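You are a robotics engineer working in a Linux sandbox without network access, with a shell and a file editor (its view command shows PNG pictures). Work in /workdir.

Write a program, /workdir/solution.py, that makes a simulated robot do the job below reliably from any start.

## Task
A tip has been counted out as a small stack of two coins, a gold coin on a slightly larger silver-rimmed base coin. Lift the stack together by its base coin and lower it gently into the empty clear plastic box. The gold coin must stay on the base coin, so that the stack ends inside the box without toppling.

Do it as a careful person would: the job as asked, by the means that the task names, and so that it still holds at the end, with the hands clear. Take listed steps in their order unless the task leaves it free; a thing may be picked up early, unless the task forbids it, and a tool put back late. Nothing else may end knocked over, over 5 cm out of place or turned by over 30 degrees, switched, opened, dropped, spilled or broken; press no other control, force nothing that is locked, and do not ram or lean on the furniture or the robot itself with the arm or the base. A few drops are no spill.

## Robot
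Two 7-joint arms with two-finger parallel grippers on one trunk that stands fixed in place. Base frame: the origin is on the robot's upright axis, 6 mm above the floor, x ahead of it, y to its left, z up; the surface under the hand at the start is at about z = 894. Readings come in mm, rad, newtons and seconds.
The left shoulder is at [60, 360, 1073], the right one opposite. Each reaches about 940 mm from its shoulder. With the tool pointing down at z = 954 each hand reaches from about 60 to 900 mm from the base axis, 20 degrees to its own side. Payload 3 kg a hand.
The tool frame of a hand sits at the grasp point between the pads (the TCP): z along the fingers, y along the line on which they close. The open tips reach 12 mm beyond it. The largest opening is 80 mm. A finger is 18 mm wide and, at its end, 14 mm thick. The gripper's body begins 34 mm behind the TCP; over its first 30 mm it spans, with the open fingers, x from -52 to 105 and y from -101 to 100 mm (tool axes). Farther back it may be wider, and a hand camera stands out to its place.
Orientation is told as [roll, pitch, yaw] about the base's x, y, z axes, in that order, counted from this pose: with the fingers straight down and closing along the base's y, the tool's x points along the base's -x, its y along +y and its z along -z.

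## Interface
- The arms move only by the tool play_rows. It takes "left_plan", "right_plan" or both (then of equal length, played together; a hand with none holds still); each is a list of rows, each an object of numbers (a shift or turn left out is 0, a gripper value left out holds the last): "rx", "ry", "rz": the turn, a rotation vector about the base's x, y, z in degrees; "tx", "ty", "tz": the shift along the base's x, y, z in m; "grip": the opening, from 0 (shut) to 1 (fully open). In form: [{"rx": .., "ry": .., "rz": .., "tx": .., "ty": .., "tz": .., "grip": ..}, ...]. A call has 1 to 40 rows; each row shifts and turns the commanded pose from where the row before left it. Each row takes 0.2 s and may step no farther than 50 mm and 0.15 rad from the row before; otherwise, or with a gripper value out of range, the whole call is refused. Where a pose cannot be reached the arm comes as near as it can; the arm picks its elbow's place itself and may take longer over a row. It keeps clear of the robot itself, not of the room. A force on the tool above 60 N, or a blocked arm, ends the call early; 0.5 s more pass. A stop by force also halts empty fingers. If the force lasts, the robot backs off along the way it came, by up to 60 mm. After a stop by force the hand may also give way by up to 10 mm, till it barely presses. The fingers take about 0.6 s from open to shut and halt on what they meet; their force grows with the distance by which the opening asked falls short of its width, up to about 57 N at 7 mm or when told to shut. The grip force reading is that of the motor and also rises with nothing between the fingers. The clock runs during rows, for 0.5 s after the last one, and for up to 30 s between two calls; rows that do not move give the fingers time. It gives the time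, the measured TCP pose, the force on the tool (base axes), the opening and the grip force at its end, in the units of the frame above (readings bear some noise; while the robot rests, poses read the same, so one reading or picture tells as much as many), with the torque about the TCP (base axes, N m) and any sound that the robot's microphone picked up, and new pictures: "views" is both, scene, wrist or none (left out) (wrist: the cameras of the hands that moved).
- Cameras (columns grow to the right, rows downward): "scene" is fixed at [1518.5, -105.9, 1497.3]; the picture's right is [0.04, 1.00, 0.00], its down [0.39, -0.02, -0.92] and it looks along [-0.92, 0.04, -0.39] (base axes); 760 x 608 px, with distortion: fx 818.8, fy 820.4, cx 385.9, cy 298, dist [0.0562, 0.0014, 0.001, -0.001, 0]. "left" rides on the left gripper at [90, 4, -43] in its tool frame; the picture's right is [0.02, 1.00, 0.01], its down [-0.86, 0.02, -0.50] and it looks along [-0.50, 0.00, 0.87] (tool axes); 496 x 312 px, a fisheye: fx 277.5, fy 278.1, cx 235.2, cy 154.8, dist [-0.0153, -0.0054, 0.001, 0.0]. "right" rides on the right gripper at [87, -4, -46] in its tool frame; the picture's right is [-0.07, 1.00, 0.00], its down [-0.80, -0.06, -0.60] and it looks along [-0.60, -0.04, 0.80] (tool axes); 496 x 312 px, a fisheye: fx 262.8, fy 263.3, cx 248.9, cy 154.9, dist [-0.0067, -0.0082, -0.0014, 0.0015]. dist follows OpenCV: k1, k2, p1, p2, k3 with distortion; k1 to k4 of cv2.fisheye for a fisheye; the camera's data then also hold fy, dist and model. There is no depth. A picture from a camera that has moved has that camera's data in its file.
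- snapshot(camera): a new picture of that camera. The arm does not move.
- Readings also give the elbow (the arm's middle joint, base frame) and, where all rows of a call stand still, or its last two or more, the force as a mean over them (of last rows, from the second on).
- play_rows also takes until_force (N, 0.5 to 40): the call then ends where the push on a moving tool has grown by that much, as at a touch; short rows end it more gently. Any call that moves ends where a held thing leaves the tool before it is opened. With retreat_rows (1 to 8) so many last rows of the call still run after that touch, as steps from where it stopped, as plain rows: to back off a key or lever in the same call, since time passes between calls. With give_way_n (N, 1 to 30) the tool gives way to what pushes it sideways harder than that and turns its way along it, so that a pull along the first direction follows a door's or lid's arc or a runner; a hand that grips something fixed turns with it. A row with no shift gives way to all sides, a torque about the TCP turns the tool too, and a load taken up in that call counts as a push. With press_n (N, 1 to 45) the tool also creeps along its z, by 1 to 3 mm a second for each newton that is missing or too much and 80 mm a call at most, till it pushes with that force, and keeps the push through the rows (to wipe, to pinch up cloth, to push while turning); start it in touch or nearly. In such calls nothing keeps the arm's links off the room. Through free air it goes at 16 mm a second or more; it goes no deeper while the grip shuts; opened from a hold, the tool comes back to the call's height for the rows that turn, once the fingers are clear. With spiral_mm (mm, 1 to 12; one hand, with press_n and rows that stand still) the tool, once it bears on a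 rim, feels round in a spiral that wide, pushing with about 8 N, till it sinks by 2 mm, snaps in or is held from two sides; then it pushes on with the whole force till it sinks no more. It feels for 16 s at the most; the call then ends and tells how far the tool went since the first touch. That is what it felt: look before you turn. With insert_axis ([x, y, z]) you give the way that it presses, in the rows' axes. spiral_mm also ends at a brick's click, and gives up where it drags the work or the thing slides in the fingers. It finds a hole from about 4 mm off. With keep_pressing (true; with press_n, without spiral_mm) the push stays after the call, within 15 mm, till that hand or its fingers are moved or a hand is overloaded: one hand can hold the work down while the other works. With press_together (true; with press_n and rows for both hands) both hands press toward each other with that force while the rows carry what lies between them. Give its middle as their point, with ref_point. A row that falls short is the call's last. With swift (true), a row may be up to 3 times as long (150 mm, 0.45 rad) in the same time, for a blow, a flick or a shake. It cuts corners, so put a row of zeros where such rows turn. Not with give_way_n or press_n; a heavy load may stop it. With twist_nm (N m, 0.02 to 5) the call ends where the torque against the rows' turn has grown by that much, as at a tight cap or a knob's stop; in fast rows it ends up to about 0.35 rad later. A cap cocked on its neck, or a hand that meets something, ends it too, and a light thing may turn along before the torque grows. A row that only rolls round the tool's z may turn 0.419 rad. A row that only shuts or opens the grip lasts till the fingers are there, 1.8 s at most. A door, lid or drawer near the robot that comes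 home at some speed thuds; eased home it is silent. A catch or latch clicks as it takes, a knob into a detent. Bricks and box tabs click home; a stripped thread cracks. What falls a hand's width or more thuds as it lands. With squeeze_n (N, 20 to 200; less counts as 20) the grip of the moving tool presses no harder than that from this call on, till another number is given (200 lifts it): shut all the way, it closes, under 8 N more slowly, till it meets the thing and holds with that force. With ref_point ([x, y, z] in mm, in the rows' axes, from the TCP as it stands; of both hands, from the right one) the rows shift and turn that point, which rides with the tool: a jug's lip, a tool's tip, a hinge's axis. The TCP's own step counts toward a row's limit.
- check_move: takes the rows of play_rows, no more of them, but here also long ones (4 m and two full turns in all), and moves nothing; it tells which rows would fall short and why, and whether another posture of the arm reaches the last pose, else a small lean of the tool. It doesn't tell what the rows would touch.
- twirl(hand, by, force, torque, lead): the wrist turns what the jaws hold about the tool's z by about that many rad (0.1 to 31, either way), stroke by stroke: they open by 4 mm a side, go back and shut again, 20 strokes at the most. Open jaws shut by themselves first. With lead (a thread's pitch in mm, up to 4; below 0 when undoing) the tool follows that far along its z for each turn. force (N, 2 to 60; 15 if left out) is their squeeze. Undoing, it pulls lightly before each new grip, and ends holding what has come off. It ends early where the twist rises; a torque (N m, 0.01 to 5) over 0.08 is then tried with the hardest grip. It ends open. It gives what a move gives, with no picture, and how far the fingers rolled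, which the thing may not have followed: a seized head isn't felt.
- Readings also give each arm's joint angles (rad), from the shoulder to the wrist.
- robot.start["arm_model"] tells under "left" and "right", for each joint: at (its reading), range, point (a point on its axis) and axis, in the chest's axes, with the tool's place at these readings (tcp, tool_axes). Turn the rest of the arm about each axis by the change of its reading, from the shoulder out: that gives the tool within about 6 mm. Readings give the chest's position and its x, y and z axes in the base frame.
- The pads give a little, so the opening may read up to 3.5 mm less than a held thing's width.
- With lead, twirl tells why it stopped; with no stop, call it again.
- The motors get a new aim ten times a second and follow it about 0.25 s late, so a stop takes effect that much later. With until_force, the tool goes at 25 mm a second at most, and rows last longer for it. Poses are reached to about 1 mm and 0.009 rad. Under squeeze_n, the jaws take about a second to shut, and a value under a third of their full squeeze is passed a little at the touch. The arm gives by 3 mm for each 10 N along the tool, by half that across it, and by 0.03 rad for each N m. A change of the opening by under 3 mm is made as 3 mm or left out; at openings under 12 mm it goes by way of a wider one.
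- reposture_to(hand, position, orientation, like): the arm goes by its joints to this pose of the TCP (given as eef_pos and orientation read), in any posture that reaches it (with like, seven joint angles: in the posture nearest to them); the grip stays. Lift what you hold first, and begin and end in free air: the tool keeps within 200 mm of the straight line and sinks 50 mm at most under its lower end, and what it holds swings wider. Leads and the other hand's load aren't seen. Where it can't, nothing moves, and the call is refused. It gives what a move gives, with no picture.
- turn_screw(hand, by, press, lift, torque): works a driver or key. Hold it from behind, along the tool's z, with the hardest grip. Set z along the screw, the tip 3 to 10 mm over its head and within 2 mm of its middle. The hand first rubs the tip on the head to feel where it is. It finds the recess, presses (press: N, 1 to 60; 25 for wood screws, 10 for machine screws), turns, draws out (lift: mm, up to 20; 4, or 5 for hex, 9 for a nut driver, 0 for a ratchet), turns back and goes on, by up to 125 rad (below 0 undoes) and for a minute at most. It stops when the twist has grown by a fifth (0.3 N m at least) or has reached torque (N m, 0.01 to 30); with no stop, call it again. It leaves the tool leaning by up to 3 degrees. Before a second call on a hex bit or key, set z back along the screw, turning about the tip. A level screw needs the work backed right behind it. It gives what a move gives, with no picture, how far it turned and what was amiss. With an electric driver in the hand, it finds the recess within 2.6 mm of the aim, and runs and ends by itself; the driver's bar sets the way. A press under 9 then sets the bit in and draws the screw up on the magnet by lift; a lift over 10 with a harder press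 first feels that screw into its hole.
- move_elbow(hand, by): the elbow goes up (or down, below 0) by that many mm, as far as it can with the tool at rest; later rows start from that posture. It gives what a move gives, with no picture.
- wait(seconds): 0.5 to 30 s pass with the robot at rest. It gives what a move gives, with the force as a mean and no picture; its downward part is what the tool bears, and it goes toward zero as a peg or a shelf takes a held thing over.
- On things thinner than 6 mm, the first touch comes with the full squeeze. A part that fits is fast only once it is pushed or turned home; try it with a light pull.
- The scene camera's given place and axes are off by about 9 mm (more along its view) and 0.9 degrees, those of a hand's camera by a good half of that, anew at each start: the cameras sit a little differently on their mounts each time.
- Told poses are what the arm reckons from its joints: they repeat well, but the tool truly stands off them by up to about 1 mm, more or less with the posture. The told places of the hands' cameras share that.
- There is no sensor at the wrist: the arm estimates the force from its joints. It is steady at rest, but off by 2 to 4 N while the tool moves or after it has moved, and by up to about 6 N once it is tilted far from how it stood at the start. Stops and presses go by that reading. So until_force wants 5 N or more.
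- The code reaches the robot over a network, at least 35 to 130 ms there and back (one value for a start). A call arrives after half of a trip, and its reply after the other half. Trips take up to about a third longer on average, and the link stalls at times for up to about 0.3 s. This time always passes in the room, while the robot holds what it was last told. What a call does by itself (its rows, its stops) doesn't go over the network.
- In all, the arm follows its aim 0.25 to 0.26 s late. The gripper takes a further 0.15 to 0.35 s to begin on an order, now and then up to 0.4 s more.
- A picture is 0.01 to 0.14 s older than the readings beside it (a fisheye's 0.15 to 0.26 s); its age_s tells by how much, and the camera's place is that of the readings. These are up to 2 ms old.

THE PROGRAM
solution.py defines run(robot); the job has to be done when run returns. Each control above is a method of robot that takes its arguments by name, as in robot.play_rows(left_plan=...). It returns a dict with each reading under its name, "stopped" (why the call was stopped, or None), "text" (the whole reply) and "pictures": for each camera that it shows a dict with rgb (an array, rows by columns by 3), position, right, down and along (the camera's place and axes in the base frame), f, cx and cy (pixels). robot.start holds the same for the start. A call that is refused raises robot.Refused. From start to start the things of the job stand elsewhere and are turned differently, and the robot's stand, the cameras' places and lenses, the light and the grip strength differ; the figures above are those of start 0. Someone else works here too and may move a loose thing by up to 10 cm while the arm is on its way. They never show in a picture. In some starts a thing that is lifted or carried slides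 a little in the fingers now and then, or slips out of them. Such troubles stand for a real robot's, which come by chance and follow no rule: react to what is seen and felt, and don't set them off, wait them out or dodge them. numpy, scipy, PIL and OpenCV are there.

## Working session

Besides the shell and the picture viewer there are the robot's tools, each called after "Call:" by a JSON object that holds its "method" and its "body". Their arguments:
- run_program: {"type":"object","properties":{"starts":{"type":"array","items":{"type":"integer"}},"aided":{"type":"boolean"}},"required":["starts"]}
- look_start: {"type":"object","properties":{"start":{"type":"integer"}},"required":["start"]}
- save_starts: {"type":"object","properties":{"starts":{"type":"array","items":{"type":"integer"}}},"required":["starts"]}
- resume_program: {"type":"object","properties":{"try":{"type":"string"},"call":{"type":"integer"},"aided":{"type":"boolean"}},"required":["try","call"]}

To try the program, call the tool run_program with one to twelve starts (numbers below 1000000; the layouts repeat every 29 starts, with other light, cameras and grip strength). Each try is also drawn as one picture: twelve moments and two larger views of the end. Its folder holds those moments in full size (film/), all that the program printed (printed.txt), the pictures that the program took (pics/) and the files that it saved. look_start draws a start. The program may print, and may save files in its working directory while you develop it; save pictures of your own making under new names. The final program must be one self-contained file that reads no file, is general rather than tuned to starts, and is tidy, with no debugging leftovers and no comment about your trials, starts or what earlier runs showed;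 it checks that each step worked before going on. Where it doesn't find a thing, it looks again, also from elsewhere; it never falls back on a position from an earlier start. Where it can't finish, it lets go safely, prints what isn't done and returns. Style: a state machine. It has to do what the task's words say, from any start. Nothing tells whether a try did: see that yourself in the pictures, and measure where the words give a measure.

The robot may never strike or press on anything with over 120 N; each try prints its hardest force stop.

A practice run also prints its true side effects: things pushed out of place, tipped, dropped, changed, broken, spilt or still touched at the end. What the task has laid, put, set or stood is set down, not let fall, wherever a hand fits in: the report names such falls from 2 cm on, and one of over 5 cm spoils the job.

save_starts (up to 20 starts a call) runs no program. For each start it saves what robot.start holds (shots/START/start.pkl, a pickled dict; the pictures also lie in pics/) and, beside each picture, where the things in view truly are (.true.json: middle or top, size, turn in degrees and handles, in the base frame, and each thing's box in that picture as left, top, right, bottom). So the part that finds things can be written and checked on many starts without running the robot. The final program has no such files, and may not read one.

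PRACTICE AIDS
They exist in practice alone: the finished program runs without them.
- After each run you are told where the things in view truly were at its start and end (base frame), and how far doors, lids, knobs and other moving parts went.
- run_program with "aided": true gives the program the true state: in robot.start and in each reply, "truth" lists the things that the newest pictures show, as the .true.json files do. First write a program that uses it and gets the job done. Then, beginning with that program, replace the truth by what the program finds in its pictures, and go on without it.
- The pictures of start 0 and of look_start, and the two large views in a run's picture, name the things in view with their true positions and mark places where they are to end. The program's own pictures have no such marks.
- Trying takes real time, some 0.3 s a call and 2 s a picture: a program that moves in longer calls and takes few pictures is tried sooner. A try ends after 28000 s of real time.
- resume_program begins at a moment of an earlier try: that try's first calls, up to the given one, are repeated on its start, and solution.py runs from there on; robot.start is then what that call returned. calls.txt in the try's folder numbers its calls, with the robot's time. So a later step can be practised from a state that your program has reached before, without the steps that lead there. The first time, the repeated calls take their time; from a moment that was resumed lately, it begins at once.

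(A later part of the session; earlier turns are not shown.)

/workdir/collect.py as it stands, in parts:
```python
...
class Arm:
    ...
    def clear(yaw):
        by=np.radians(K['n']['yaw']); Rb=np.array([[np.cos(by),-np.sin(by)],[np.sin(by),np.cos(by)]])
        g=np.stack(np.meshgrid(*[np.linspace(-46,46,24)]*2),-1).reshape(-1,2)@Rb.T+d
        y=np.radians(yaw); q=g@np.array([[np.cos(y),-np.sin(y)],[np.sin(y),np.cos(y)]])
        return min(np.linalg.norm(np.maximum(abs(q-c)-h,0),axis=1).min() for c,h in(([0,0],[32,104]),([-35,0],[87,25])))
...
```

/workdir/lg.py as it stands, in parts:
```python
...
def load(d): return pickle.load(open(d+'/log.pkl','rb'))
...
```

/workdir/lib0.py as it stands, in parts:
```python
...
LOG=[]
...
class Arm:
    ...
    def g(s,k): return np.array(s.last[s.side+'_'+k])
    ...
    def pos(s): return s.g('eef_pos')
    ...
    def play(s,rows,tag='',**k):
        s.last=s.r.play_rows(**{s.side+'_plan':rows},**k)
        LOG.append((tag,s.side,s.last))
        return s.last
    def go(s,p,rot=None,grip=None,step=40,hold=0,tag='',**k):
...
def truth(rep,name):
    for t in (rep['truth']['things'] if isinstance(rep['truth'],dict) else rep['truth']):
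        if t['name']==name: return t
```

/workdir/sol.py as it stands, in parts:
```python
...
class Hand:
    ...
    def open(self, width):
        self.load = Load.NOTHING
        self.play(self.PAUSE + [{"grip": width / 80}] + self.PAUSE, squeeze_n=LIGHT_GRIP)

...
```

```bash
cd /workdir && ls runs/024_start123 runs/024_start123/film | head -40; ls runs | sed 's/_start/ /' | awk '{a[$1]=a[$1]" "$2} END{for(k in a) print k":"a[k]}' | sort; python - <<'E'
import json,glob
for s in range(29):
    K={}
    for f in glob.glob(f'shots/{s}/pics/*.true.json'):
        for t in json.load(open(f))['things']: K[t['name']]=t
    print(s,[(n[:4],K[n]['size'],K[n]['tilt'],K[n]['yaw']) for n in ('two euro coin','fifty cent coin','note box') if n in K])
E
```

```text
runs/024_start123:
calls.txt
film
film.png
log.pkl
pics
printed.txt
solution.py

runs/024_start123/film:
00_0s.png
01_9s.png
02_17s.png
03_29s.png
04_35s.png
05_40s.png
06_47s.png
07_53s.png
08_59s.png
09_72s.png
10_77s.png
11_79s.png
003: 2
004: 2 3 6
005: 0 1 12 13 14 17 25 4 5 7 8 9
006: 14 25
007: 0 12 14 17 22 25
008: 14 17 25
009: 0 1 5
010: 1 2
011: 0 2
012: 1 2 3 5
013: 100 101 102 103 104 105
014: 106 107 108 109 110 111
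015: 0 1 14 17 2 25
016: 1 17 25
017: 14 25 43 72
018: 14 2914 2943 43 72
019: 5814 5846 5872 5904 5930 5962 5988 6020 6046 6078 6104 6136
020: 112 113 114 115 116 117
021: 114
022: 118 119 120 121
023: 118 119 120 121
024: 122 123 124 125 126 127 128 129 130 131 132 133
0 [('two ', [26.0, 26.0, 2.0], 0, -93.0), ('fift', [24.0, 24.0, 2.0], 0, -93.0), ('note', [92.0, 92.0, 88.0], 0, -24.0)]
1 [('two ', [26.0, 26.0, 2.0], 0, -83.0), ('fift', [24.0, 24.0, 2.0], 0, -83.0), ('note', [92.0, 92.0, 88.0], 0, 114.0)]
2 [('two ', [26.0, 26.0, 2.0], 0, -83.0), ('fift', [24.0, 24.0, 2.0], 0, -83.0), ('note', [92.0, 92.0, 88.0], 0, 57.0)]
3 [('two ', [26.0, 26.0, 2.0], 0, -85.0), ('fift', [24.0, 24.0, 2.0], 0, -85.0), ('note', [92.0, 92.0, 88.0], 0, 29.0)]
4 [('two ', [26.0, 26.0, 2.0], 0, -95.0), ('fift', [24.0, 24.0, 2.0], 0, -95.0), ('note', [92.0, 92.0, 88.0], 0, 179.0)]
5 [('two ', [26.0, 26.0, 2.0], 0, -86.0), ('note', [92.0, 92.0, 88.0], 0, 3.0)]
6 [('two ', [26.0, 26.0, 2.0], 0, -92.0), ('fift', [24.0, 24.0, 2.0], 0, -92.0), ('note', [92.0, 92.0, 88.0], 0, -160.0)]
7 [('two ', [26.0, 26.0, 2.0], 0, -87.0), ('fift', [24.0, 24.0, 2.0], 0, -87.0), ('note', [92.0, 92.0, 88.0], 0, 101.0)]
8 [('two ', [26.0, 26.0, 2.0], 0, -96.0), ('fift', [24.0, 24.0, 2.0], 0, -96.0), ('note', [92.0, 92.0, 88.0], 0, 99.0)]
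9 [('two ', [26.0, 26.0, 2.0], 0, -85.0), ('note', [92.0, 92.0, 88.0], 0, -69.0)]
10 [('two ', [26.0, 26.0, 2.0], 0, -94.0), ('fift', [24.0, 24.0, 2.0], 0, -94.0), ('note', [92.0, 92.0, 88.0], 0, -58.0)]
11 [('two ', [26.0, 26.0, 2.0], 0, -94.0), ('fift', [24.0, 24.0, 2.0], 0, -94.0), ('note', [92.0, 92.0, 88.0], 0, -95.0)]
12 [('two ', [26.0, 26.0, 2.0], 0, -96.0), ('fift', [24.0, 24.0, 2.0], 0, -96.0), ('note', [92.0, 92.0, 88.0], 0, -4.0)]
13 [('two ', [26.0, 26.0, 2.0], 0, -83.0), ('fift', [24.0, 24.0, 2.0], 0, -83.0), ('note', [92.0, 92.0, 88.0], 0, -136.0)]
14 [('two ', [26.0, 26.0, 2.0], 0, -93.0), ('fift', [24.0, 24.0, 2.0], 0, -93.0), ('note', [92.0, 92.0, 88.0], 0, 142.0)]
15 [('two ', [26.0, 26.0, 2.0], 0, -85.0), ('fift', [24.0, 24.0, 2.0], 0, -85.0), ('note', [92.0, 92.0, 88.0], 0, 39.0)]
16 [('two ', [26.0, 26.0, 2.0], 0, -89.0), ('fift', [24.0, 24.0, 2.0], 0, -89.0), ('note', [92.0, 92.0, 88.0], 0, 107.0)]
17 [('two ', [26.0, 26.0, 2.0], 0, -85.0), ('fift', [24.0, 24.0, 2.0], 0, -85.0), ('note', [92.0, 92.0, 88.0], 0, -83.0)]
18 [('two ', [26.0, 26.0, 2.0], 0, -90.0), ('fift', [24.0, 24.0, 2.0], 0, -90.0), ('note', [92.0, 92.0, 88.0], 0, -162.0)]
19 [('two ', [26.0, 26.0, 2.0], 0, -85.0), ('fift', [24.0, 24.0, 2.0], 0, -85.0), ('note', [92.0, 92.0, 88.0], 0, -155.0)]
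20 [('two ', [26.0, 26.0, 2.0], 0, -95.0), ('note', [92.0, 92.0, 88.0], 0, -128.0)]
21 [('two ', [26.0, 26.0, 2.0], 0, -90.0), ('fift', [24.0, 24.0, 2.0], 0, -90.0), ('note', [92.0, 92.0, 88.0], 0, 123.0)]
22 [('two ', [26.0, 26.0, 2.0], 0, -95.0), ('fift', [24.0, 24.0, 2.0], 0, -95.0), ('note', [92.0, 92.0, 88.0], 0, 150.0)]
23 [('two ', [26.0, 26.0, 2.0], 0, -93.0), ('fift', [24.0, 24.0, 2.0], 0, -93.0), ('note', [92.0, 92.0, 88.0], 0, 120.0)]
24 [('two ', [26.0, 26.0, 2.0], 0, -95.0), ('fift', [24.0, 24.0, 2.0], 0, -95.0), ('note', [92.0, 92.0, 88.0], 0, 31.0)]
25 [('two ', [26.0, 26.0, 2.0], 0, -97.0), ('fift', [24.0, 24.0, 2.0], 0, -97.0), ('note', [92.0, 92.0, 88.0], 0, 6.0)]
26 [('two ', [26.0, 26.0, 2.0], 0, -94.0), ('fift', [24.0, 24.0, 2.0], 0, -94.0), ('note', [92.0, 92.0, 88.0], 0, -76.0)]
27 [('two ', [26.0, 26.0, 2.0], 0, -90.0), ('fift', [24.0, 24.0, 2.0], 0, -90.0), ('note', [92.0, 92.0, 88.0], 0, 128.0)]
28 [('two ', [26.0, 26.0, 2.0], 0, -96.0), ('fift', [24.0, 24.0, 2.0], 0, -96.0), ('note', [92.0, 92.0, 88.0], 0, -19.0)]
```

```bash
cd /workdir && cat > land.py <<'E'
import pickle,sys,numpy as np,glob
np.set_printoptions(precision=1,suppress=True,linewidth=200)
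for d in sys.argv[1:]:
    try: L=pickle.load(open(d+'/log.pkl','rb'))
    except Exception as e: continue
    cur='';prev=None;rel=None;out=None
    try:
      for k,a,r in L:
        if k=='state': cur=a
        if k=='call':
            s='left' if 'left_plan' in a else 'right'
            if cur=='release' and rel is None: rel=(s,prev,r,a)
            prev=r
        if k=='after' and rel and a=='find_gold' and out is None: out=r
    except Exception: continue
    if not rel: continue
    s,p,r,a=rel; xy=np.array(p[s+'_eef_pos'][:2]); yaw=p[s+'_orientation'][2]
    R=np.array([[np.cos(yaw),np.sin(yaw)],[-np.sin(yaw),np.cos(yaw)]])
    f=lambda q: R@(out[q][:2]-xy) if out and out.get(q) is not None else None
    print(d[5:],s[0],'w',p[s+'_grip_width'],'F',p[s+'_grip_force'],'lean',np.degrees(p[s+'_orientation'][:2]),'d',np.array(r[s+'_eef_pos'])-p[s+'_eef_pos'],'dt %.1f'%(r['t']-p['t']),'gold',f('gold'),'base',f('base'))
E
python land.py runs/01[1-4]_* runs/02[0-4]_*
```

```text
013_start100 l w 24.1 F 37.2 lean [0.  0.4] d [0. 0. 0.] dt 1.5 gold [1.2 0.7] base None
013_start101 r w 23.9 F 32.9 lean [-0.1 -0.4] d [-0.1  0.   0. ] dt 1.5 gold [ 0.5 -0.4] base None
013_start102 l w 23.9 F 38.5 lean [ 0.1 -0.2] d [-1.1 -0.3  0.1] dt 1.6 gold [-0.6  0.6] base None
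013_start104 l w 24.0 F 30.5 lean [0.1 0. ] d [0.  0.1 0. ] dt 2.0 gold [2.5 1.6] base None
014_start106 r w 24.1 F 27.2 lean [ 0.  -0.1] d [0. 0. 0.] dt 2.1 gold [0.8 0.3] base None
014_start107 l w 23.8 F 35.9 lean [0.1 0.1] d [0. 0. 0.] dt 1.6 gold [-6.1  5.4] base [-0.6 -0.1]
014_start108 l w 23.7 F 36.6 lean [0.1 0.2] d [-0.1  0.   0. ] dt 1.6 gold [0.7 1.1] base None
014_start109 r w 23.8 F 36.9 lean [ 0.  -0.2] d [-1.1  0.3  0.3] dt 1.5 gold [0.5 0.9] base None
014_start110 r w 24.2 F 33.8 lean [ 0.1 -0.2] d [ 0.1  0.7 -0.1] dt 1.6 gold [1.1 0.3] base None
020_start112 r w 24.7 F 21.2 lean [ 0.  -0.3] d [-1.1 -0.1 -0.2] dt 2.0 gold [-4.9  5.9] base [18.6 -6.2]
020_start113 r w 23.5 F 56.2 lean [ 0.  -0.1] d [0. 0. 0.] dt 1.7 gold [-0.5 -1. ] base None
020_start114 r w 24.1 F 24.1 lean [-0.1 -0.4] d [-1.  -0.1 -0.1] dt 2.0 gold [-1.3 -0.8] base None
020_start115 l w 23.9 F 46.8 lean [ 0.  -0.1] d [0.  0.1 0. ] dt 2.0 gold [-0.  -0.5] base None
020_start116 r w 24.2 F 37.3 lean [-0.2 -0.3] d [-0.1  0.  -0.1] dt 2.0 gold [-0.7 -0.6] base None
020_start117 l w 23.7 F 47.3 lean [0.1 0. ] d [0. 0. 0.] dt 1.6 gold [  5.2 -20.6] base [7.2 4.6]
023_start118 l w 24.3 F 21.3 lean [ 0.1 -0.3] d [-0.1 -0.1  0. ] dt 1.7 gold [0.5 0.8] base None
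023_start119 l w 22.4 F 44.9 lean [0.1 0. ] d [-0.2  0.3  0. ] dt 2.0 gold [ 0.5 -0.2] base None
024_start122 r w 24.0 F 50.7 lean [-0.1  0. ] d [-0.5 -0.2  0. ] dt 1.6 gold [-0.2  0.1] base None
024_start123 l w 23.6 F 51.2 lean [ 0.  -0.1] d [ 0.   0.1 -0.1] dt 1.6 gold [19.6 14.7] base [-1.  -0.3]
024_start124 r w 24.1 F 31.9 lean [ 0.2 -0.3] d [0.2 0.2 0.3] dt 2.1 gold [0.1 0.5] base None
024_start125 l w 23.4 F 51.1 lean [0.1 0.1] d [ 0.  -0.1  0.4] dt 1.7 gold [-0.5 -0.9] base None
024_start126 l w 23.5 F 38.9 lean [ 0.1 -0.1] d [-0.5  0.3 -0.1] dt 1.6 gold [-2.8 -2.5] base None
024_start127 r w 24.0 F 27.3 lean [ 0.  -0.2] d [-0.5  0.  -0.1] dt 2.2 gold [-0.9 -0.2] base None
024_start128 r w 24.1 F 29.4 lean [-0.1  0.3] d [-0.4 -0.2  0. ] dt 2.0 gold [-0.8 -0.3] base None
024_start129 l w 23.9 F 37.8 lean [ 0.  -0.4] d [-0.5  0.   0.4] dt 2.0 gold None base None
024_start130 r w 23.5 F 50.3 lean [-0.1 -0.1] d [-0.7 -0.1  0.1] dt 1.6 gold [-0.9 -0.1] base None
024_start131 l w 23.9 F 36.7 lean [ 0.  -0.1] d [0. 0. 0.] dt 1.9 gold [ 0.1 -0.5] base None
024_start132 r w 23.5 F 54.4 lean [-0.2 -0.1] d [-0.2  0.   0. ] dt 1.7 gold [ 0.2 -1.2] base None
024_start133 l w 23.6 F 39.5 lean [ 0.1 -0.2] d [-0.9 -0.2  0.5] dt 1.7 gold [-2.3 -1.3] base None
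```

```bash
cd /workdir && python - <<'E'
import pickle,numpy as np
np.set_printoptions(precision=1,suppress=True,linewidth=200)
for d in ['007_start0','008_start14','006_start14']:
    L=pickle.load(open(f'runs/{d}/drops.pkl','rb'))
    print(d)
    k=0
    for c,pre,off,sh,tf,tt in L:
        if pre[0]>23.5 and np.hypot(*pre[2])<2 and pre[3]>15:
            k+=1
            if d.startswith('007') and k>8: break
            if d.startswith('006') and np.hypot(*off)<4: continue
            print(' ',c,'w',pre[0],'tilt',pre[1],pre[2],pre[3],'%.1f'%pre[-1],'off',off,'base',sh,tf,tt)
E
ls runs/007_start0 runs/007_start12; head -30 runs/007_start0/calls.txt | cut -c1-160
```

```text
007_start0
  (38, 0, 'y') w 24.5 tilt 0 [0.0, 0.0] 46.0 38.5 off [0.0, 0.0] base [0.0, 0.0] 0 0
  (38, 0, 'y') w 24.5 tilt 0 [0.0, 0.0] 46.0 38.3 off [0.0, 0.0] base [1.0, -1.0] 0 0
  (38, 5, 'y') w 24.5 tilt 5 [0.0, 0.0] 45.0 37.9 off [0.0, 0.0] base [-2.0, -1.0] 0 0
  (38, 5, 'x') w 24.7 tilt 5 [0.0, -1.0] 47.0 39.4 off [0.0, -1.0] base [0.0, 1.0] 0 0
  (20, 0, 'y') w 24.5 tilt 0 [0.0, 0.0] 28.0 20.6 off [0.0, 0.0] base [0.0, -1.0] 0 0
  (38, 0, 'y') w 24.5 tilt 0 [0.0, 0.0] 45.0 38.5 off [0.0, -1.0] base [1.0, 1.0] 0 0
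  (38, 0, 'y') w 24.5 tilt 0 [0.0, 0.0] 46.0 38.6 off [0.0, 0.0] base [-1.0, -1.0] 0 0
  (38, 0, 'y') w 24.5 tilt 1 [1.0, 0.0] 46.0 38.9 off [1.0, 0.0] base [-1.0, 0.0] 0 0
008_start14
  (38, 0, 'y') w 24.4 tilt 0 [0.0, 0.0] 38.0 30.9 off [-2.0, 0.0] base [0.0, 1.0] 0 0
  (38, 0, 'y') w 24.4 tilt 0 [0.0, 0.0] 38.0 36.8 off [1.0, -1.0] base [0.0, 1.0] 0 0
  (38, 5, 'y') w 24.4 tilt 5 [1.0, 0.0] 39.0 37.1 off [0.0, 1.0] base [-2.0, -1.0] 0 0
  (38, 5, 'x') w 24.4 tilt 5 [0.0, 0.0] 38.0 36.6 off [7.0, -21.0] base [-3.0, 9.0] 6 0
  (20, 0, 'y') w 24.4 tilt 0 [0.0, 0.0] 20.0 18.9 off [0.0, 0.0] base [-1.0, 1.0] 0 0
  (38, 0, 'y') w 24.4 tilt 1 [1.0, 0.0] 39.0 37.4 off [-1.0, 0.0] base [0.0, 0.0] 0 0
  (38, 0, 'y') w 24.4 tilt 0 [0.0, 0.0] 39.0 37.3 off [0.0, -1.0] base [1.0, 0.0] 0 0
  (38, 0, 'y') w 24.4 tilt 0 [0.0, 0.0] 38.0 37.0 off [-6.0, -20.0] base [-1.0, -2.0] 6 0
  (38, 5, 'y') w 24.4 tilt 5 [0.0, 0.0] 38.0 36.3 off [18.0, 9.0] base [-7.0, -2.0] 180 174
  (38, 5, 'x') w 24.4 tilt 175 [0.0, -1.0] 38.0 36.5 off [7.0, -19.0] base [-2.0, 8.0] 173 180
  (20, 0, 'y') w 24.4 tilt 180 [0.0, 0.0] 20.0 18.6 off [1.0, 1.0] base [-1.0, 0.0] 180 180
  (38, 0, 'y') w 24.4 tilt 180 [0.0, 0.0] 40.0 37.7 off [0.0, 0.0] base [1.0, 1.0] 180 180
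  (38, 0, 'y') w 24.4 tilt 180 [0.0, 0.0] 38.0 36.8 off [-1.0, -2.0] base [0.0, 1.0] 180 180
  (38, 0, 'y') w 24.4 tilt 180 [0.0, 0.0] 38.0 36.4 off [-4.0, -22.0] base [1.0, 2.0] 174 180
  (38, 5, 'y') w 24.4 tilt 175 [0.0, 0.0] 39.0 36.9 off [-3.0, -1.0] base [0.0, 0.0] 180 180
  (38, 5, 'x') w 24.4 tilt 175 [1.0, 0.0] 39.0 37.0 off [9.0, -25.0] base [-3.0, 11.0] 0 0
  (20, 0, 'y') w 24.4 tilt 1 [0.0, 0.0] 21.0 19.1 off [-25.0, -1.0] base [0.0, 0.0] 0 0
  (38, 0, 'y') w 24.4 tilt 0 [0.0, 0.0] 39.0 37.4 off [1.0, 0.0] base [-1.0, 0.0] 0 0
  (38, 0, 'y') w 24.4 tilt 0 [-1.0, 0.0] 38.0 37.0 off [-14.0, -24.0] base [0.0, 1.0] 0 0
  (38, 0, 'y') w 24.4 tilt 1 [0.0, 0.0] 39.0 37.3 off [-8.0, 7.0] base [0.0, 1.0] 2 0
  (38, 5, 'y') w 24.4 tilt 5 [1.0, 0.0] 38.0 36.9 off [18.0, 10.0] base [-1.0, 0.0] 180 90
  (38, 5, 'x') w 24.2 tilt 5 [0.0, 0.0] 39.0 37.1 off [0.0, 0.0] base [1.0, 1.0] 175 5
006_start14
  (20, 80, 51) w 24.4 tilt 1 [-1.0, -1.0] 39.0 51.0 off [-5.0, 0.0] base [0.0, 0.0] 0 0
  (20, 80, 51) w 24.4 tilt 0 [1.0, 0.0] 39.0 50.9 off [4.0, 0.0] base [-1.0, 1.0] 180 0
  (20, 30, 105) w 24.4 tilt 0 [0.0, 0.0] 94.0 104.9 off [2.0, -19.0] base [0.0, 0.0] 173 0
  (20, 30, 105) w 24.4 tilt 0 [0.0, -1.0] 93.0 104.5 off [2.0, -17.0] base [0.0, -1.0] 172 0
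  (20, 30, 51) w 24.4 tilt 1 [-1.0, 0.0] 39.0 50.6 off [-3.0, 20.0] base [0.0, 1.0] 173 0
  (20, 28, 51) w 24.4 tilt 0 [0.0, -1.0] 39.0 50.8 off [4.0, -1.0] base [0.0, 1.0] 180 0
  (45, 30, 51) w 23.9 tilt 0 [1.0, 0.0] 40.0 51.5 off [5.0, 0.0] base [-1.0, 1.0] 0 0
  (45, 30, 51) w 23.9 tilt 0 [-1.0, 0.0] 39.0 50.4 off [-4.0, -1.0] base [0.0, 0.0] 0 0
  (20, 28, 51) w 24.4 tilt 1 [0.0, 1.0] 39.0 51.0 off [15.0, 1.0] base [2.0, 0.0] 9 0
  (20, 30, 105) w 24.4 tilt 1 [0.0, 0.0] 93.0 104.8 off [-6.0, 1.0] base [1.0, 0.0] 0 0
  (20, 30, 41) w 24.4 tilt 0 [0.0, 0.0] 29.0 40.4 off [24.0, -9.0] base [1.0, 1.0] 0 0
runs/007_start0:
calls.txt
drops.pkl
film
film.png
pics
printed.txt
solution.py

runs/007_start12:
calls.txt
drops.pkl
film
film.png
pics
printed.txt
solution.py
1 1.8 s play_rows
2 3.9 s play_rows
3 6.5 s play_rows
4 7.3 s play_rows
5 9.2 s play_rows
6 10.9 s play_rows
7 11.7 s play_rows
8 13.1 s play_rows
9 14.5 s play_rows
10 17.6 s play_rows
11 18.4 s play_rows
12 20.2 s play_rows
13 22.2 s play_rows
14 23.6 s play_rows
15 26.8 s play_rows
16 27.5 s play_rows
17 29.3 s play_rows
18 31.1 s play_rows
19 31.9 s play_rows
20 33.2 s play_rows
21 34.4 s play_rows
22 37.6 s play_rows
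23 38.4 s play_rows
24 40.2 s play_rows
25 42.1 s play_rows
26 43.5 s play_rows
27 46.7 s play_rows
28 47.5 s play_rows
29 49.1 s play_rows
30 50.9 s play_rows
```

```bash
cd /workdir && diff runs/007_start0/solution.py runs/008_start14/solution.py | cut -c1-200 | head -40; grep -n "P=\|D=" runs/006_start14/solution.py | head
```

```text
58c58
<         P=np.array(K['r']['centre'][:2])
---
>         P=np.array(K['r']['centre'][:2])+[-50,-130]
60c60
<         upd(a.go([*P,T+18+h],Rot.from_euler(ax+'z',[tilt,20],degrees=True),step=15,hold=1))
---
>         upd(a.go([*P,T+12+h],Rot.from_euler(ax+'z',[tilt,20],degrees=True),step=15,hold=1))
43:    P=C()+[-110,0]
```

```bash
cd /workdir && cp -r src src_v15 && cat > exp_wall.py <<'E'
Z={'tx':0.}
wrap=lambda y:(y+110)%180-110
class W:
    def __init__(s,robot):
        s.K={}; s.upd(robot.start); s.a=Arm(robot,'left'); s.robot=robot
    def upd(s,r):
        s.seen=set()
        for n in('two euro coin','fifty cent coin','note box','receipt pad'):
            t=truth(r,n) if r.get('truth') else None
            if t: s.K[n[0]]=t; s.seen.add(n[0])
        LOG.clear(); return r
    C=property(lambda s:np.array(s.K['t']['centre'][:2],float))
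    G=property(lambda s:np.array(s.K['f' if 'f' in s.K else 't']['centre'][:2],float))
    B=property(lambda s:np.array(s.K['n']['centre'][:2],float))
    def topple(s):
        a=s.a; o=Arm(s.robot,'right'); o.go([380,-480,1250]); a.last=o.last
        T=s.T=s.K['n']['foot_top_z'][0]
        for p in (s.C,s.B,s.C,s.B): s.upd(a.go([*p,T+150],0,hold=6,views='wrist'))
        opts=[]
        for k in (1,2,3):
            h=s.K['n']['yaw']+90*k
            for sg in (1,-1):
                yaw=(h+90*sg+180)%360-180
                if abs((yaw+180-s.K['n']['yaw']+180)%360-180)>45: opts.append((abs(yaw),yaw,h))
        _,yaw,h=min(opts); hd=lambda d:np.array([np.cos(np.radians(d)),np.sin(np.radians(d))])
        p=s.B+45*hd(h)
        a.go([*p,T+130],yaw,grip=24,hold=3); a.go([*p,T+66],yaw,step=10,hold=1)
        a.play([{'grip':0},Z],squeeze_n=60)
        a.go([*p,T+150],yaw,step=15)
        q=np.array([540.,20])+45*hd(h+90-yaw)
        a.go([*q,T+150],90)
        R=Rot.from_euler('zx',[90,-75],degrees=True)
        a.go([*q,T+120],R,hold=1)
        a.go([*q,T+68],R,step=5,until_force=12); print('tipped',a.pos,np.degrees(a.g('orientation')))
        a.play([{'grip':.3},Z,Z])
        a.go(a.pos+[0,70,5],R,step=8); a.go(a.pos+[0,0,100],R); a.go([*q,T+230],90)
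        s.upd(a.go([*q,T+230],0,hold=1,views='wrist')); print(s.K['n'])
        s.S=s.K['n']['foot_top_z'][1]
    def over(s,p,z,yaw,op=None):
        a=s.a
        if np.linalg.norm(a.pos[:2]-p)>8 and (a.pos[2]<s.S+8 or z<s.S+8):
            a.go([*a.pos[:2],s.S+35]); a.go([*p,s.S+35],yaw)
        elif a.pos[2]<z-3: a.go([*a.pos[:2],z])
        return a.go([*p,z],yaw,grip=op,hold=1)
    def pick(s,p,yaw,op=36,k='t',sq=20):
        a=s.a; z=s.K[k]['foot_top_z'][0]+12
        if abs(z-12-s.S)<5: z=s.S+12
        s.over(p,z+9,yaw,op)
        for _ in range(4):
            a.go([*p,z-4],yaw,step=1.2,until_force=5)
            if a.pos[2]<z+1.8: break
        s.z0=a.pos[2]
        return a.play([{'grip':0},Z],squeeze_n=sq)
    def letgo(s,views='none'):
        s.upd(s.a.play([{'grip':.45},Z,{'tz':.010},Z],views=views))
    def lookup(s):
        s.a.go([*s.a.pos[:2],s.S+120],grip=40)
        s.upd(s.a.go([*s.B,s.S+150],0,hold=1,views='both'))
    def restore(s):
        a=s.a
        for _ in range(8):
            if not {'t','f'}<=s.seen: s.lookup()
            d=s.G-s.C; n=np.linalg.norm(d); ang=np.degrees(np.arctan2(d[1],d[0]))
            zt,zf=s.K['t']['centre'][2],s.K['f']['centre'][2]
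            for k,p in(('t',s.C),('f',s.G)):
                if s.K[k]['centre'][2]<s.S-5 and not 85<np.abs(p-s.B).max()<250: return False
            standing=[k for k in 'tf' if 45<s.K[k]['tilt']<135]
            if standing:
                p=np.array(s.K[standing[0]]['centre']); y=RNG.uniform(-90,70); u=np.array([np.cos(np.radians(y)),np.sin(np.radians(y))])
                s.over(p[:2]-28*u,p[2]+30,y,10); a.go([*a.pos[:2],p[2]+18]); a.go([*p[:2],p[2]+18],step=5); s.letgo('wrist')
            elif zf<zt and n<24:
                s.pick(s.C-d/max(n,1)*4,wrap(ang)); s.over(s.G-d/max(n,1)*32,zt+20,wrap(ang)); a.go([*a.pos[:2],zt+6],step=1.5,until_force=5); s.letgo('wrist')
            elif n>11:
                y=wrap(ang)
                if zf<s.S-5: e=s.G-s.B; y=0 if abs(e[0])>abs(e[1]) else -90*np.sign(e[1])
                s.pick(s.G+d/n*(4 if n<26 else 0),y,k='f')
                s.upd(a.go([*a.pos[:2],a.pos[2]+15],step=10,hold=1,views='wrist'))
                q=s.C+a.pos[:2]-s.G
                s.over(q,zt+22,y); a.go([*q,zt+8],step=1.5,until_force=5); s.letgo('wrist')
            elif n>3:
                s.pick((s.C+s.G)/2,wrap(ang+90),36+n); s.letgo('wrist')
            else: return True
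        return False
RNG=np.random.default_rng(SEED)
def run(robot):
    try: run2(robot)
    except robot.Refused as e: print(e)
def run2(robot):
    x=W(robot); a=x.a; out=[]; x.topple(); t0=time.time()
    for i in range(N):
        cond=CONDS[i%len(CONDS)]; name,h,dx,tilt,cross=cond
        if i and not x.restore(): print('lost',x.K['t'],x.K['f']); break
        yaw=0
        if i and (cross or np.linalg.norm(x.G-x.C)>2.1): x.pick((x.C+x.G)/2,-88); x.letgo()
        x.pick(x.C,yaw); z0=x.z0
        D=x.B+[dx,0]+RNG.uniform(-1,1,2); h=h+RNG.uniform(0,3.5)
        x.over(D,x.S+12+h,Rot.from_euler('yz',[tilt,yaw],degrees=True))
        x.upd(a.play([Z],views='wrist'))
        pre=dict(w=float(a.g('grip_width')),off=(x.G-x.C).tolist(),c=(x.C-x.B).tolist(),z=a.pos[2]-x.S,z0=z0-x.S,zc=x.K['t']['centre'][2]-x.S,lean=np.degrees(a.g('orientation')[:2]).tolist(),tilt=x.K['t']['tilt'])
        c0=x.C
        x.upd(a.play([{'grip':30/80},Z,Z],squeeze_n=20,views='wrist'))
        if not {'t','f'}<=x.seen: x.lookup()
        out.append((name,pre,(x.G-x.C).tolist(),(x.C-c0).tolist(),x.K['f']['tilt'],x.K['t']['tilt']))
        pickle.dump(out,open('drops.pkl','wb'))
    print(len(out),'drops',time.time()-t0)
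E
cat > drops3.py <<'E'
import pickle,sys,numpy as np,collections
D=collections.defaultdict(list)
for d in sys.argv[1:]:
    L=pickle.load(open(d+'/drops.pkl','rb')); print(d,len(L),end='; ')
    for c,pre,off,sh,tf,tt in L:
        if pre['w']>23.5 and np.hypot(*pre['off'])<3.2 and pre['zc']>15: D[c].append(np.hypot(*off))
print()
for c,v in sorted(D.items()):
    v=np.array(v); print(c,'n',len(v),'>2.5: %d  >9: %d'%((v>2.5).sum(),(v>9).sum()),np.sort(v[v>2.5]).round().astype(int).tolist())
E
(echo "SEED=1;N=16;CONDS=[('mid',37,0,0,1)]"; cat lib0.py exp_wall.py) > solution.py
```

```text
(no output)
```

Call:
{"method": "run_program", "body": {"starts": [123], "aided": true}}

```text
start 123: the program ran to its end; ended at 447 s after 236 calls; force stops 0; side effects: note box tipped; note box was pushed out of place; tub coin was pushed out of place; picture: runs/025_start123/film.png
truly, at the start (base frame, mm): two euro coin middle [628.0, 135.0, 910.0], turned -87.0 degrees; note box middle [675.0, 9.0, 947.0], turned 101.0 degrees; fifty cent coin middle [628.0, 135.0, 912.0], turned -87.0 degrees; receipt pad middle [628.0, 135.0, 906.0], turned -87.0 degrees; pay out key middle [788.0, 171.0, 936.0], slid to -0.0 (shut 0.0, open 2.0); ok key middle [791.0, 119.0, 936.0], slid to -0.0 (shut 0.0, open 2.0); plus five key middle [826.0, 173.0, 936.0], slid to -0.0 (shut 0.0, open 2.0)
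truly, at the end (base frame, mm): two euro coin middle [578.0, 13.0, 996.0], turned -88.0 degrees; note box middle [579.0, 12.0, 949.0], turned -176.0 degrees; fifty cent coin middle [578.0, 11.0, 998.0], turned 101.0 degrees; receipt pad middle [628.0, 138.0, 906.0], turned -87.0 degrees; player card middle [781.0, 2.0, 951.0], turned -87.0 degrees; player card middle [817.0, 4.0, 951.0], turned -87.0 degrees; zero key middle [775.0, -104.0, 922.0], slid to -0.0 (shut 0.0, open 2.0); ok key middle [791.0, 119.0, 936.0], slid to -0.0 (shut 0.0, open 2.0); comma key middle [777.0, -132.0, 922.0], slid to -0.0 (shut 0.0, open 2.0); one key middle [801.0, -103.0, 922.0], slid to -0.0 (shut 0.0, open 2.0); pay out key middle [788.0, 171.0, 936.0], slid to -0.0 (shut 0.0, open 2.0); player card middle [853.0, 6.0, 951.0], turned -87.0 degrees; equals key middle [778.0, -160.0, 922.0], slid to -0.0 (shut 0.0, open 2.0); two key middle [803.0, -131.0, 922.0], slid to -0.0 (shut 0.0, open 2.0); plus ten key middle [829.0, 121.0, 936.0], slid to -0.0 (shut 0.0, open 2.0); four key middle [827.0, -101.0, 922.0], slid to -0.0 (shut 0.0, open 2.0)
truly, parts that move: pay out key slides from 0 (shut) to 2 (open) mm: -0 at the start, -0 to -0 on the way, -0 at the end; ok key slides from 0 (shut) to 2 (open) mm: -0 at the start, -0 to -0 on the way, -0 at the end; plus five key slides from 0 (shut) to 2 (open) mm: -0 at the start, -0 to -0 on the way, -0 at the end; plus ten key slides from 0 (shut) to 2 (open) mm: -0 at the start, -0 to -0 on the way, -0 at the end; zero key slides from 0 (shut) to 2 (open) mm: -0 at the start, -0 to -0 on the way, -0 at the end; one key slides from 0 (shut) to 2 (open) mm: -0 at the start, -0 to -0 on the way, -0 at the end; comma key slides from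 0 (shut) to 2 (open) mm: -0 at the start, -0 to -0 on the way, -0 at the end; four key slides from 0 (shut) to 2 (open) mm: -0 at the start, -0 to -0 on the way, -0 at the end
tipped [584.7  19.4 971.5] [ 0.40107046 75.00017538 90.69921897]
{'name': 'note box', 'centre': [539.0, 3.0, 949.0], 'size': [92.0, 92.0, 88.0], 'yaw': 179.0, 'tilt': 90, 'foot_top_z': [903.0, 995.0]}
16 drops 457.6028187274933
```

```bash
cd /workdir; python drops3.py runs/025_start123; python - <<'E'
import pickle
for c,pre,off,sh,tf,tt in pickle.load(open('/workdir/runs/025_start123/drops.pkl','rb')): print(pre['w'],pre['off'],pre['c'],'%.1f %.1f'%(pre['z'],pre['z0']),pre['zc'],off,sh,tf,tt)
E
sed -n '15,50p' runs/025_start123/calls.txt | awk '{printf "%s:%s ",$1,$2}'
```

```text
runs/025_start123 16; 
mid n 16 >2.5: 7  >9: 5 [4, 4, 12, 13, 22, 29, 29]
24.3 [1.0, 0.0] [0.0, 1.0] 49.6 -73.6 38.0 [6.0, -28.0] [1.0, -2.0] 0 0
24.4 [0.0, -1.0] [1.0, 2.0] 50.6 12.6 39.0 [0.0, -1.0] [0.0, 1.0] 0 0
24.4 [1.0, 0.0] [0.0, 4.0] 50.2 12.8 38.0 [1.0, -29.0] [1.0, -6.0] 180 0
24.4 [0.0, 0.0] [-2.0, -7.0] 51.0 12.7 39.0 [0.0, 0.0] [0.0, 0.0] 180 0
24.4 [0.0, 0.0] [0.0, 1.0] 50.2 12.5 38.0 [1.0, 0.0] [0.0, 0.0] 180 0
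24.4 [0.0, 0.0] [0.0, 1.0] 50.2 12.6 38.0 [2.0, 1.0] [-1.0, -1.0] 180 0
24.4 [0.0, 0.0] [1.0, -6.0] 51.4 12.7 40.0 [13.0, 0.0] [-1.0, 1.0] 170 0
24.4 [0.0, -1.0] [-1.0, 8.0] 52.6 12.7 41.0 [2.0, -3.0] [0.0, 0.0] 180 0
24.5 [0.0, 0.0] [0.0, -5.0] 50.9 12.5 39.0 [-22.0, -3.0] [0.0, 0.0] 174 0
24.4 [0.0, 0.0] [-1.0, 4.0] 52.8 12.7 41.0 [0.0, 0.0] [1.0, -1.0] 180 0
24.6 [0.0, 0.0] [0.0, -1.0] 51.4 12.6 40.0 [0.0, 0.0] [0.0, 0.0] 180 0
24.4 [0.0, 1.0] [-1.0, 10.0] 51.6 12.7 40.0 [-9.0, 8.0] [0.0, 0.0] 180 0
24.4 [0.0, 0.0] [-1.0, -8.0] 51.6 12.7 40.0 [-1.0, 1.0] [1.0, -1.0] 180 0
24.4 [0.0, 0.0] [-2.0, -5.0] 53.0 13.0 41.0 [0.0, 0.0] [0.0, 0.0] 180 0
24.3 [0.0, 0.0] [1.0, 6.0] 52.1 12.8 40.0 [-2.0, -3.0] [-2.0, -1.0] 180 0
24.4 [1.0, 0.0] [-1.0, 0.0] 51.1 12.9 39.0 [0.0, -2.0] [0.0, 1.0] 180 0
15:33.9 16:36.7 17:39.9 18:41.2 19:42.5 20:43.9 21:46.8 22:49.0 23:50.2 24:51.5 25:52.5 26:53.2 27:54.6 28:57.4 29:60.1 30:62.1 31:63.2 32:64.2 33:66.5 34:68.3 35:69.4 36:72.3 37:74.2 38:75.8 39:78.7 40:81.3 41:83.2 42:84.0 43:85.0 44:85.7 45:87.1 46:90.0 47:92.7 48:94.6 49:96.4 50:99.3 
```

View /workdir/runs/025_start123/film.png

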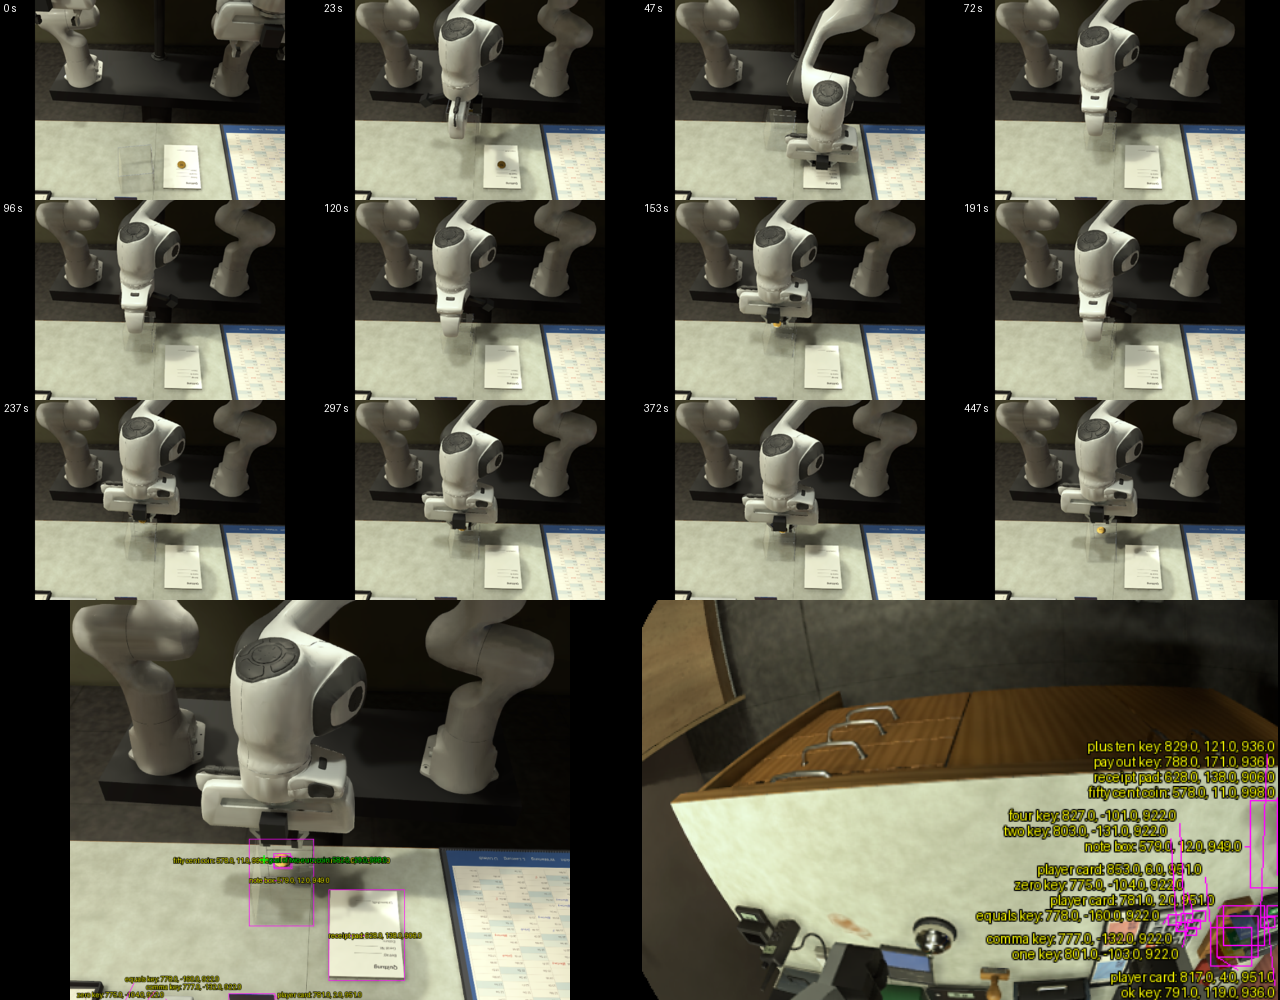

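```bash
cd /workdir && python - <<'E'
s=open('exp_wall.py').read()
i=s.index('def run2')
s=s[:i]+'''def run2(robot):
    x=W(robot); out=[]; x.topple(); t0=time.time(); top=x.S
    for i,cond in enumerate(CONDS):
        c=dict(DEFAULT,**cond); name=' '.join(f'{k}={v}' for k,v in cond.items())
        if c['hand']!=x.a.side:
            a=x.a; a.go([*a.pos[:2],top+100]); a.go([380,480 if a.side=='left' else -480,1250],0)
            x.a=Arm(robot,c['hand']); x.a.last=a.last; x.upd(x.a.go([*x.B,top+100],0,hold=1,views='wrist'))
        a=x.a
        if i and not x.restore(): print('lost',x.K['t'],x.K['f']); break
        yaw=0
        if i and (c['cross'] or np.linalg.norm(x.G-x.C)>2.1): x.pick((x.C+x.G)/2,-88 if a.side=='left' else 88); x.letgo()
        x.pick(x.C+[c['gx'],0],yaw,sq=c['sq']); z0=x.z0
        S,B=(top,x.B) if c['on']=='wall' else (x.T+6,np.array(x.K['r']['centre'][:2]))
        D=B+[c['dx'],0]+RNG.uniform(-1,1,2); h=c['h']+RNG.uniform(0,3.5)
        x.over(D,S+12+h,Rot.from_euler('yz',[c['tilt'],yaw],degrees=True))
        x.upd(a.play([Z],views='wrist'))
        pre=dict(w=float(a.g('grip_width')),F=float(a.g('grip_force')),off=(x.G-x.C).tolist(),c=(x.C-B).tolist(),g=(x.C-a.pos[:2]).tolist(),z=a.pos[2]-S,z0=z0-S,zc=x.K['t']['centre'][2]-S,lean=np.degrees(a.g('orientation')[:2]).tolist(),tilt=x.K['t']['tilt'])
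        c0=x.C; t=a.last['t']
        x.upd(a.play([{'grip':c['op']/80,'tz':.0003}],views=c['v']))
        pre['fly']=(a.last['t']-t,float(a.g('grip_width')),[(k,x.K[k]['centre'][2]-S,x.K[k]['tilt'],(x.K[k]['centre'][:2]-c0).tolist()) for k in 'tf' if k in x.seen])
        x.upd(a.play([Z,Z],views='wrist'))
        if not {'t','f'}<=x.seen: x.lookup()
        out.append((name,pre,(x.G-x.C).tolist(),(x.C-c0).tolist(),x.K['f']['tilt'],x.K['t']['tilt']))
        pickle.dump(out,open('drops.pkl','wb'))
    print(len(out),'drops',time.time()-t0)
DEFAULT=dict(hand='left',on='wall',cross=1,dx=0,gx=0,h=37,tilt=0,sq=20,op=30,v='wrist')
'''
s=s.replace("s.upd(s.a.go([*s.B,s.S+150],0,hold=1,views='both'))","s.upd(s.a.go([*s.a.pos[:2],s.S+130],RNG.uniform(-30,30),hold=1,views='both'))")
s=s.replace("if np.linalg.norm(a.pos[:2]-p)>8 and","if np.linalg.norm(a.pos[:2]-p)>25 and")
s=s.replace("q=np.array([540.,20])","q=np.array([530.,-40])")
open('exp_wall.py','w').write(s)
E
(echo "SEED=2;CONDS=[dict(on='wall')]*14+[dict(hand='right')]*20+[dict(on='pad')]*16"; cat lib0.py exp_wall.py) > solution.py
```

```text
(no output)
```

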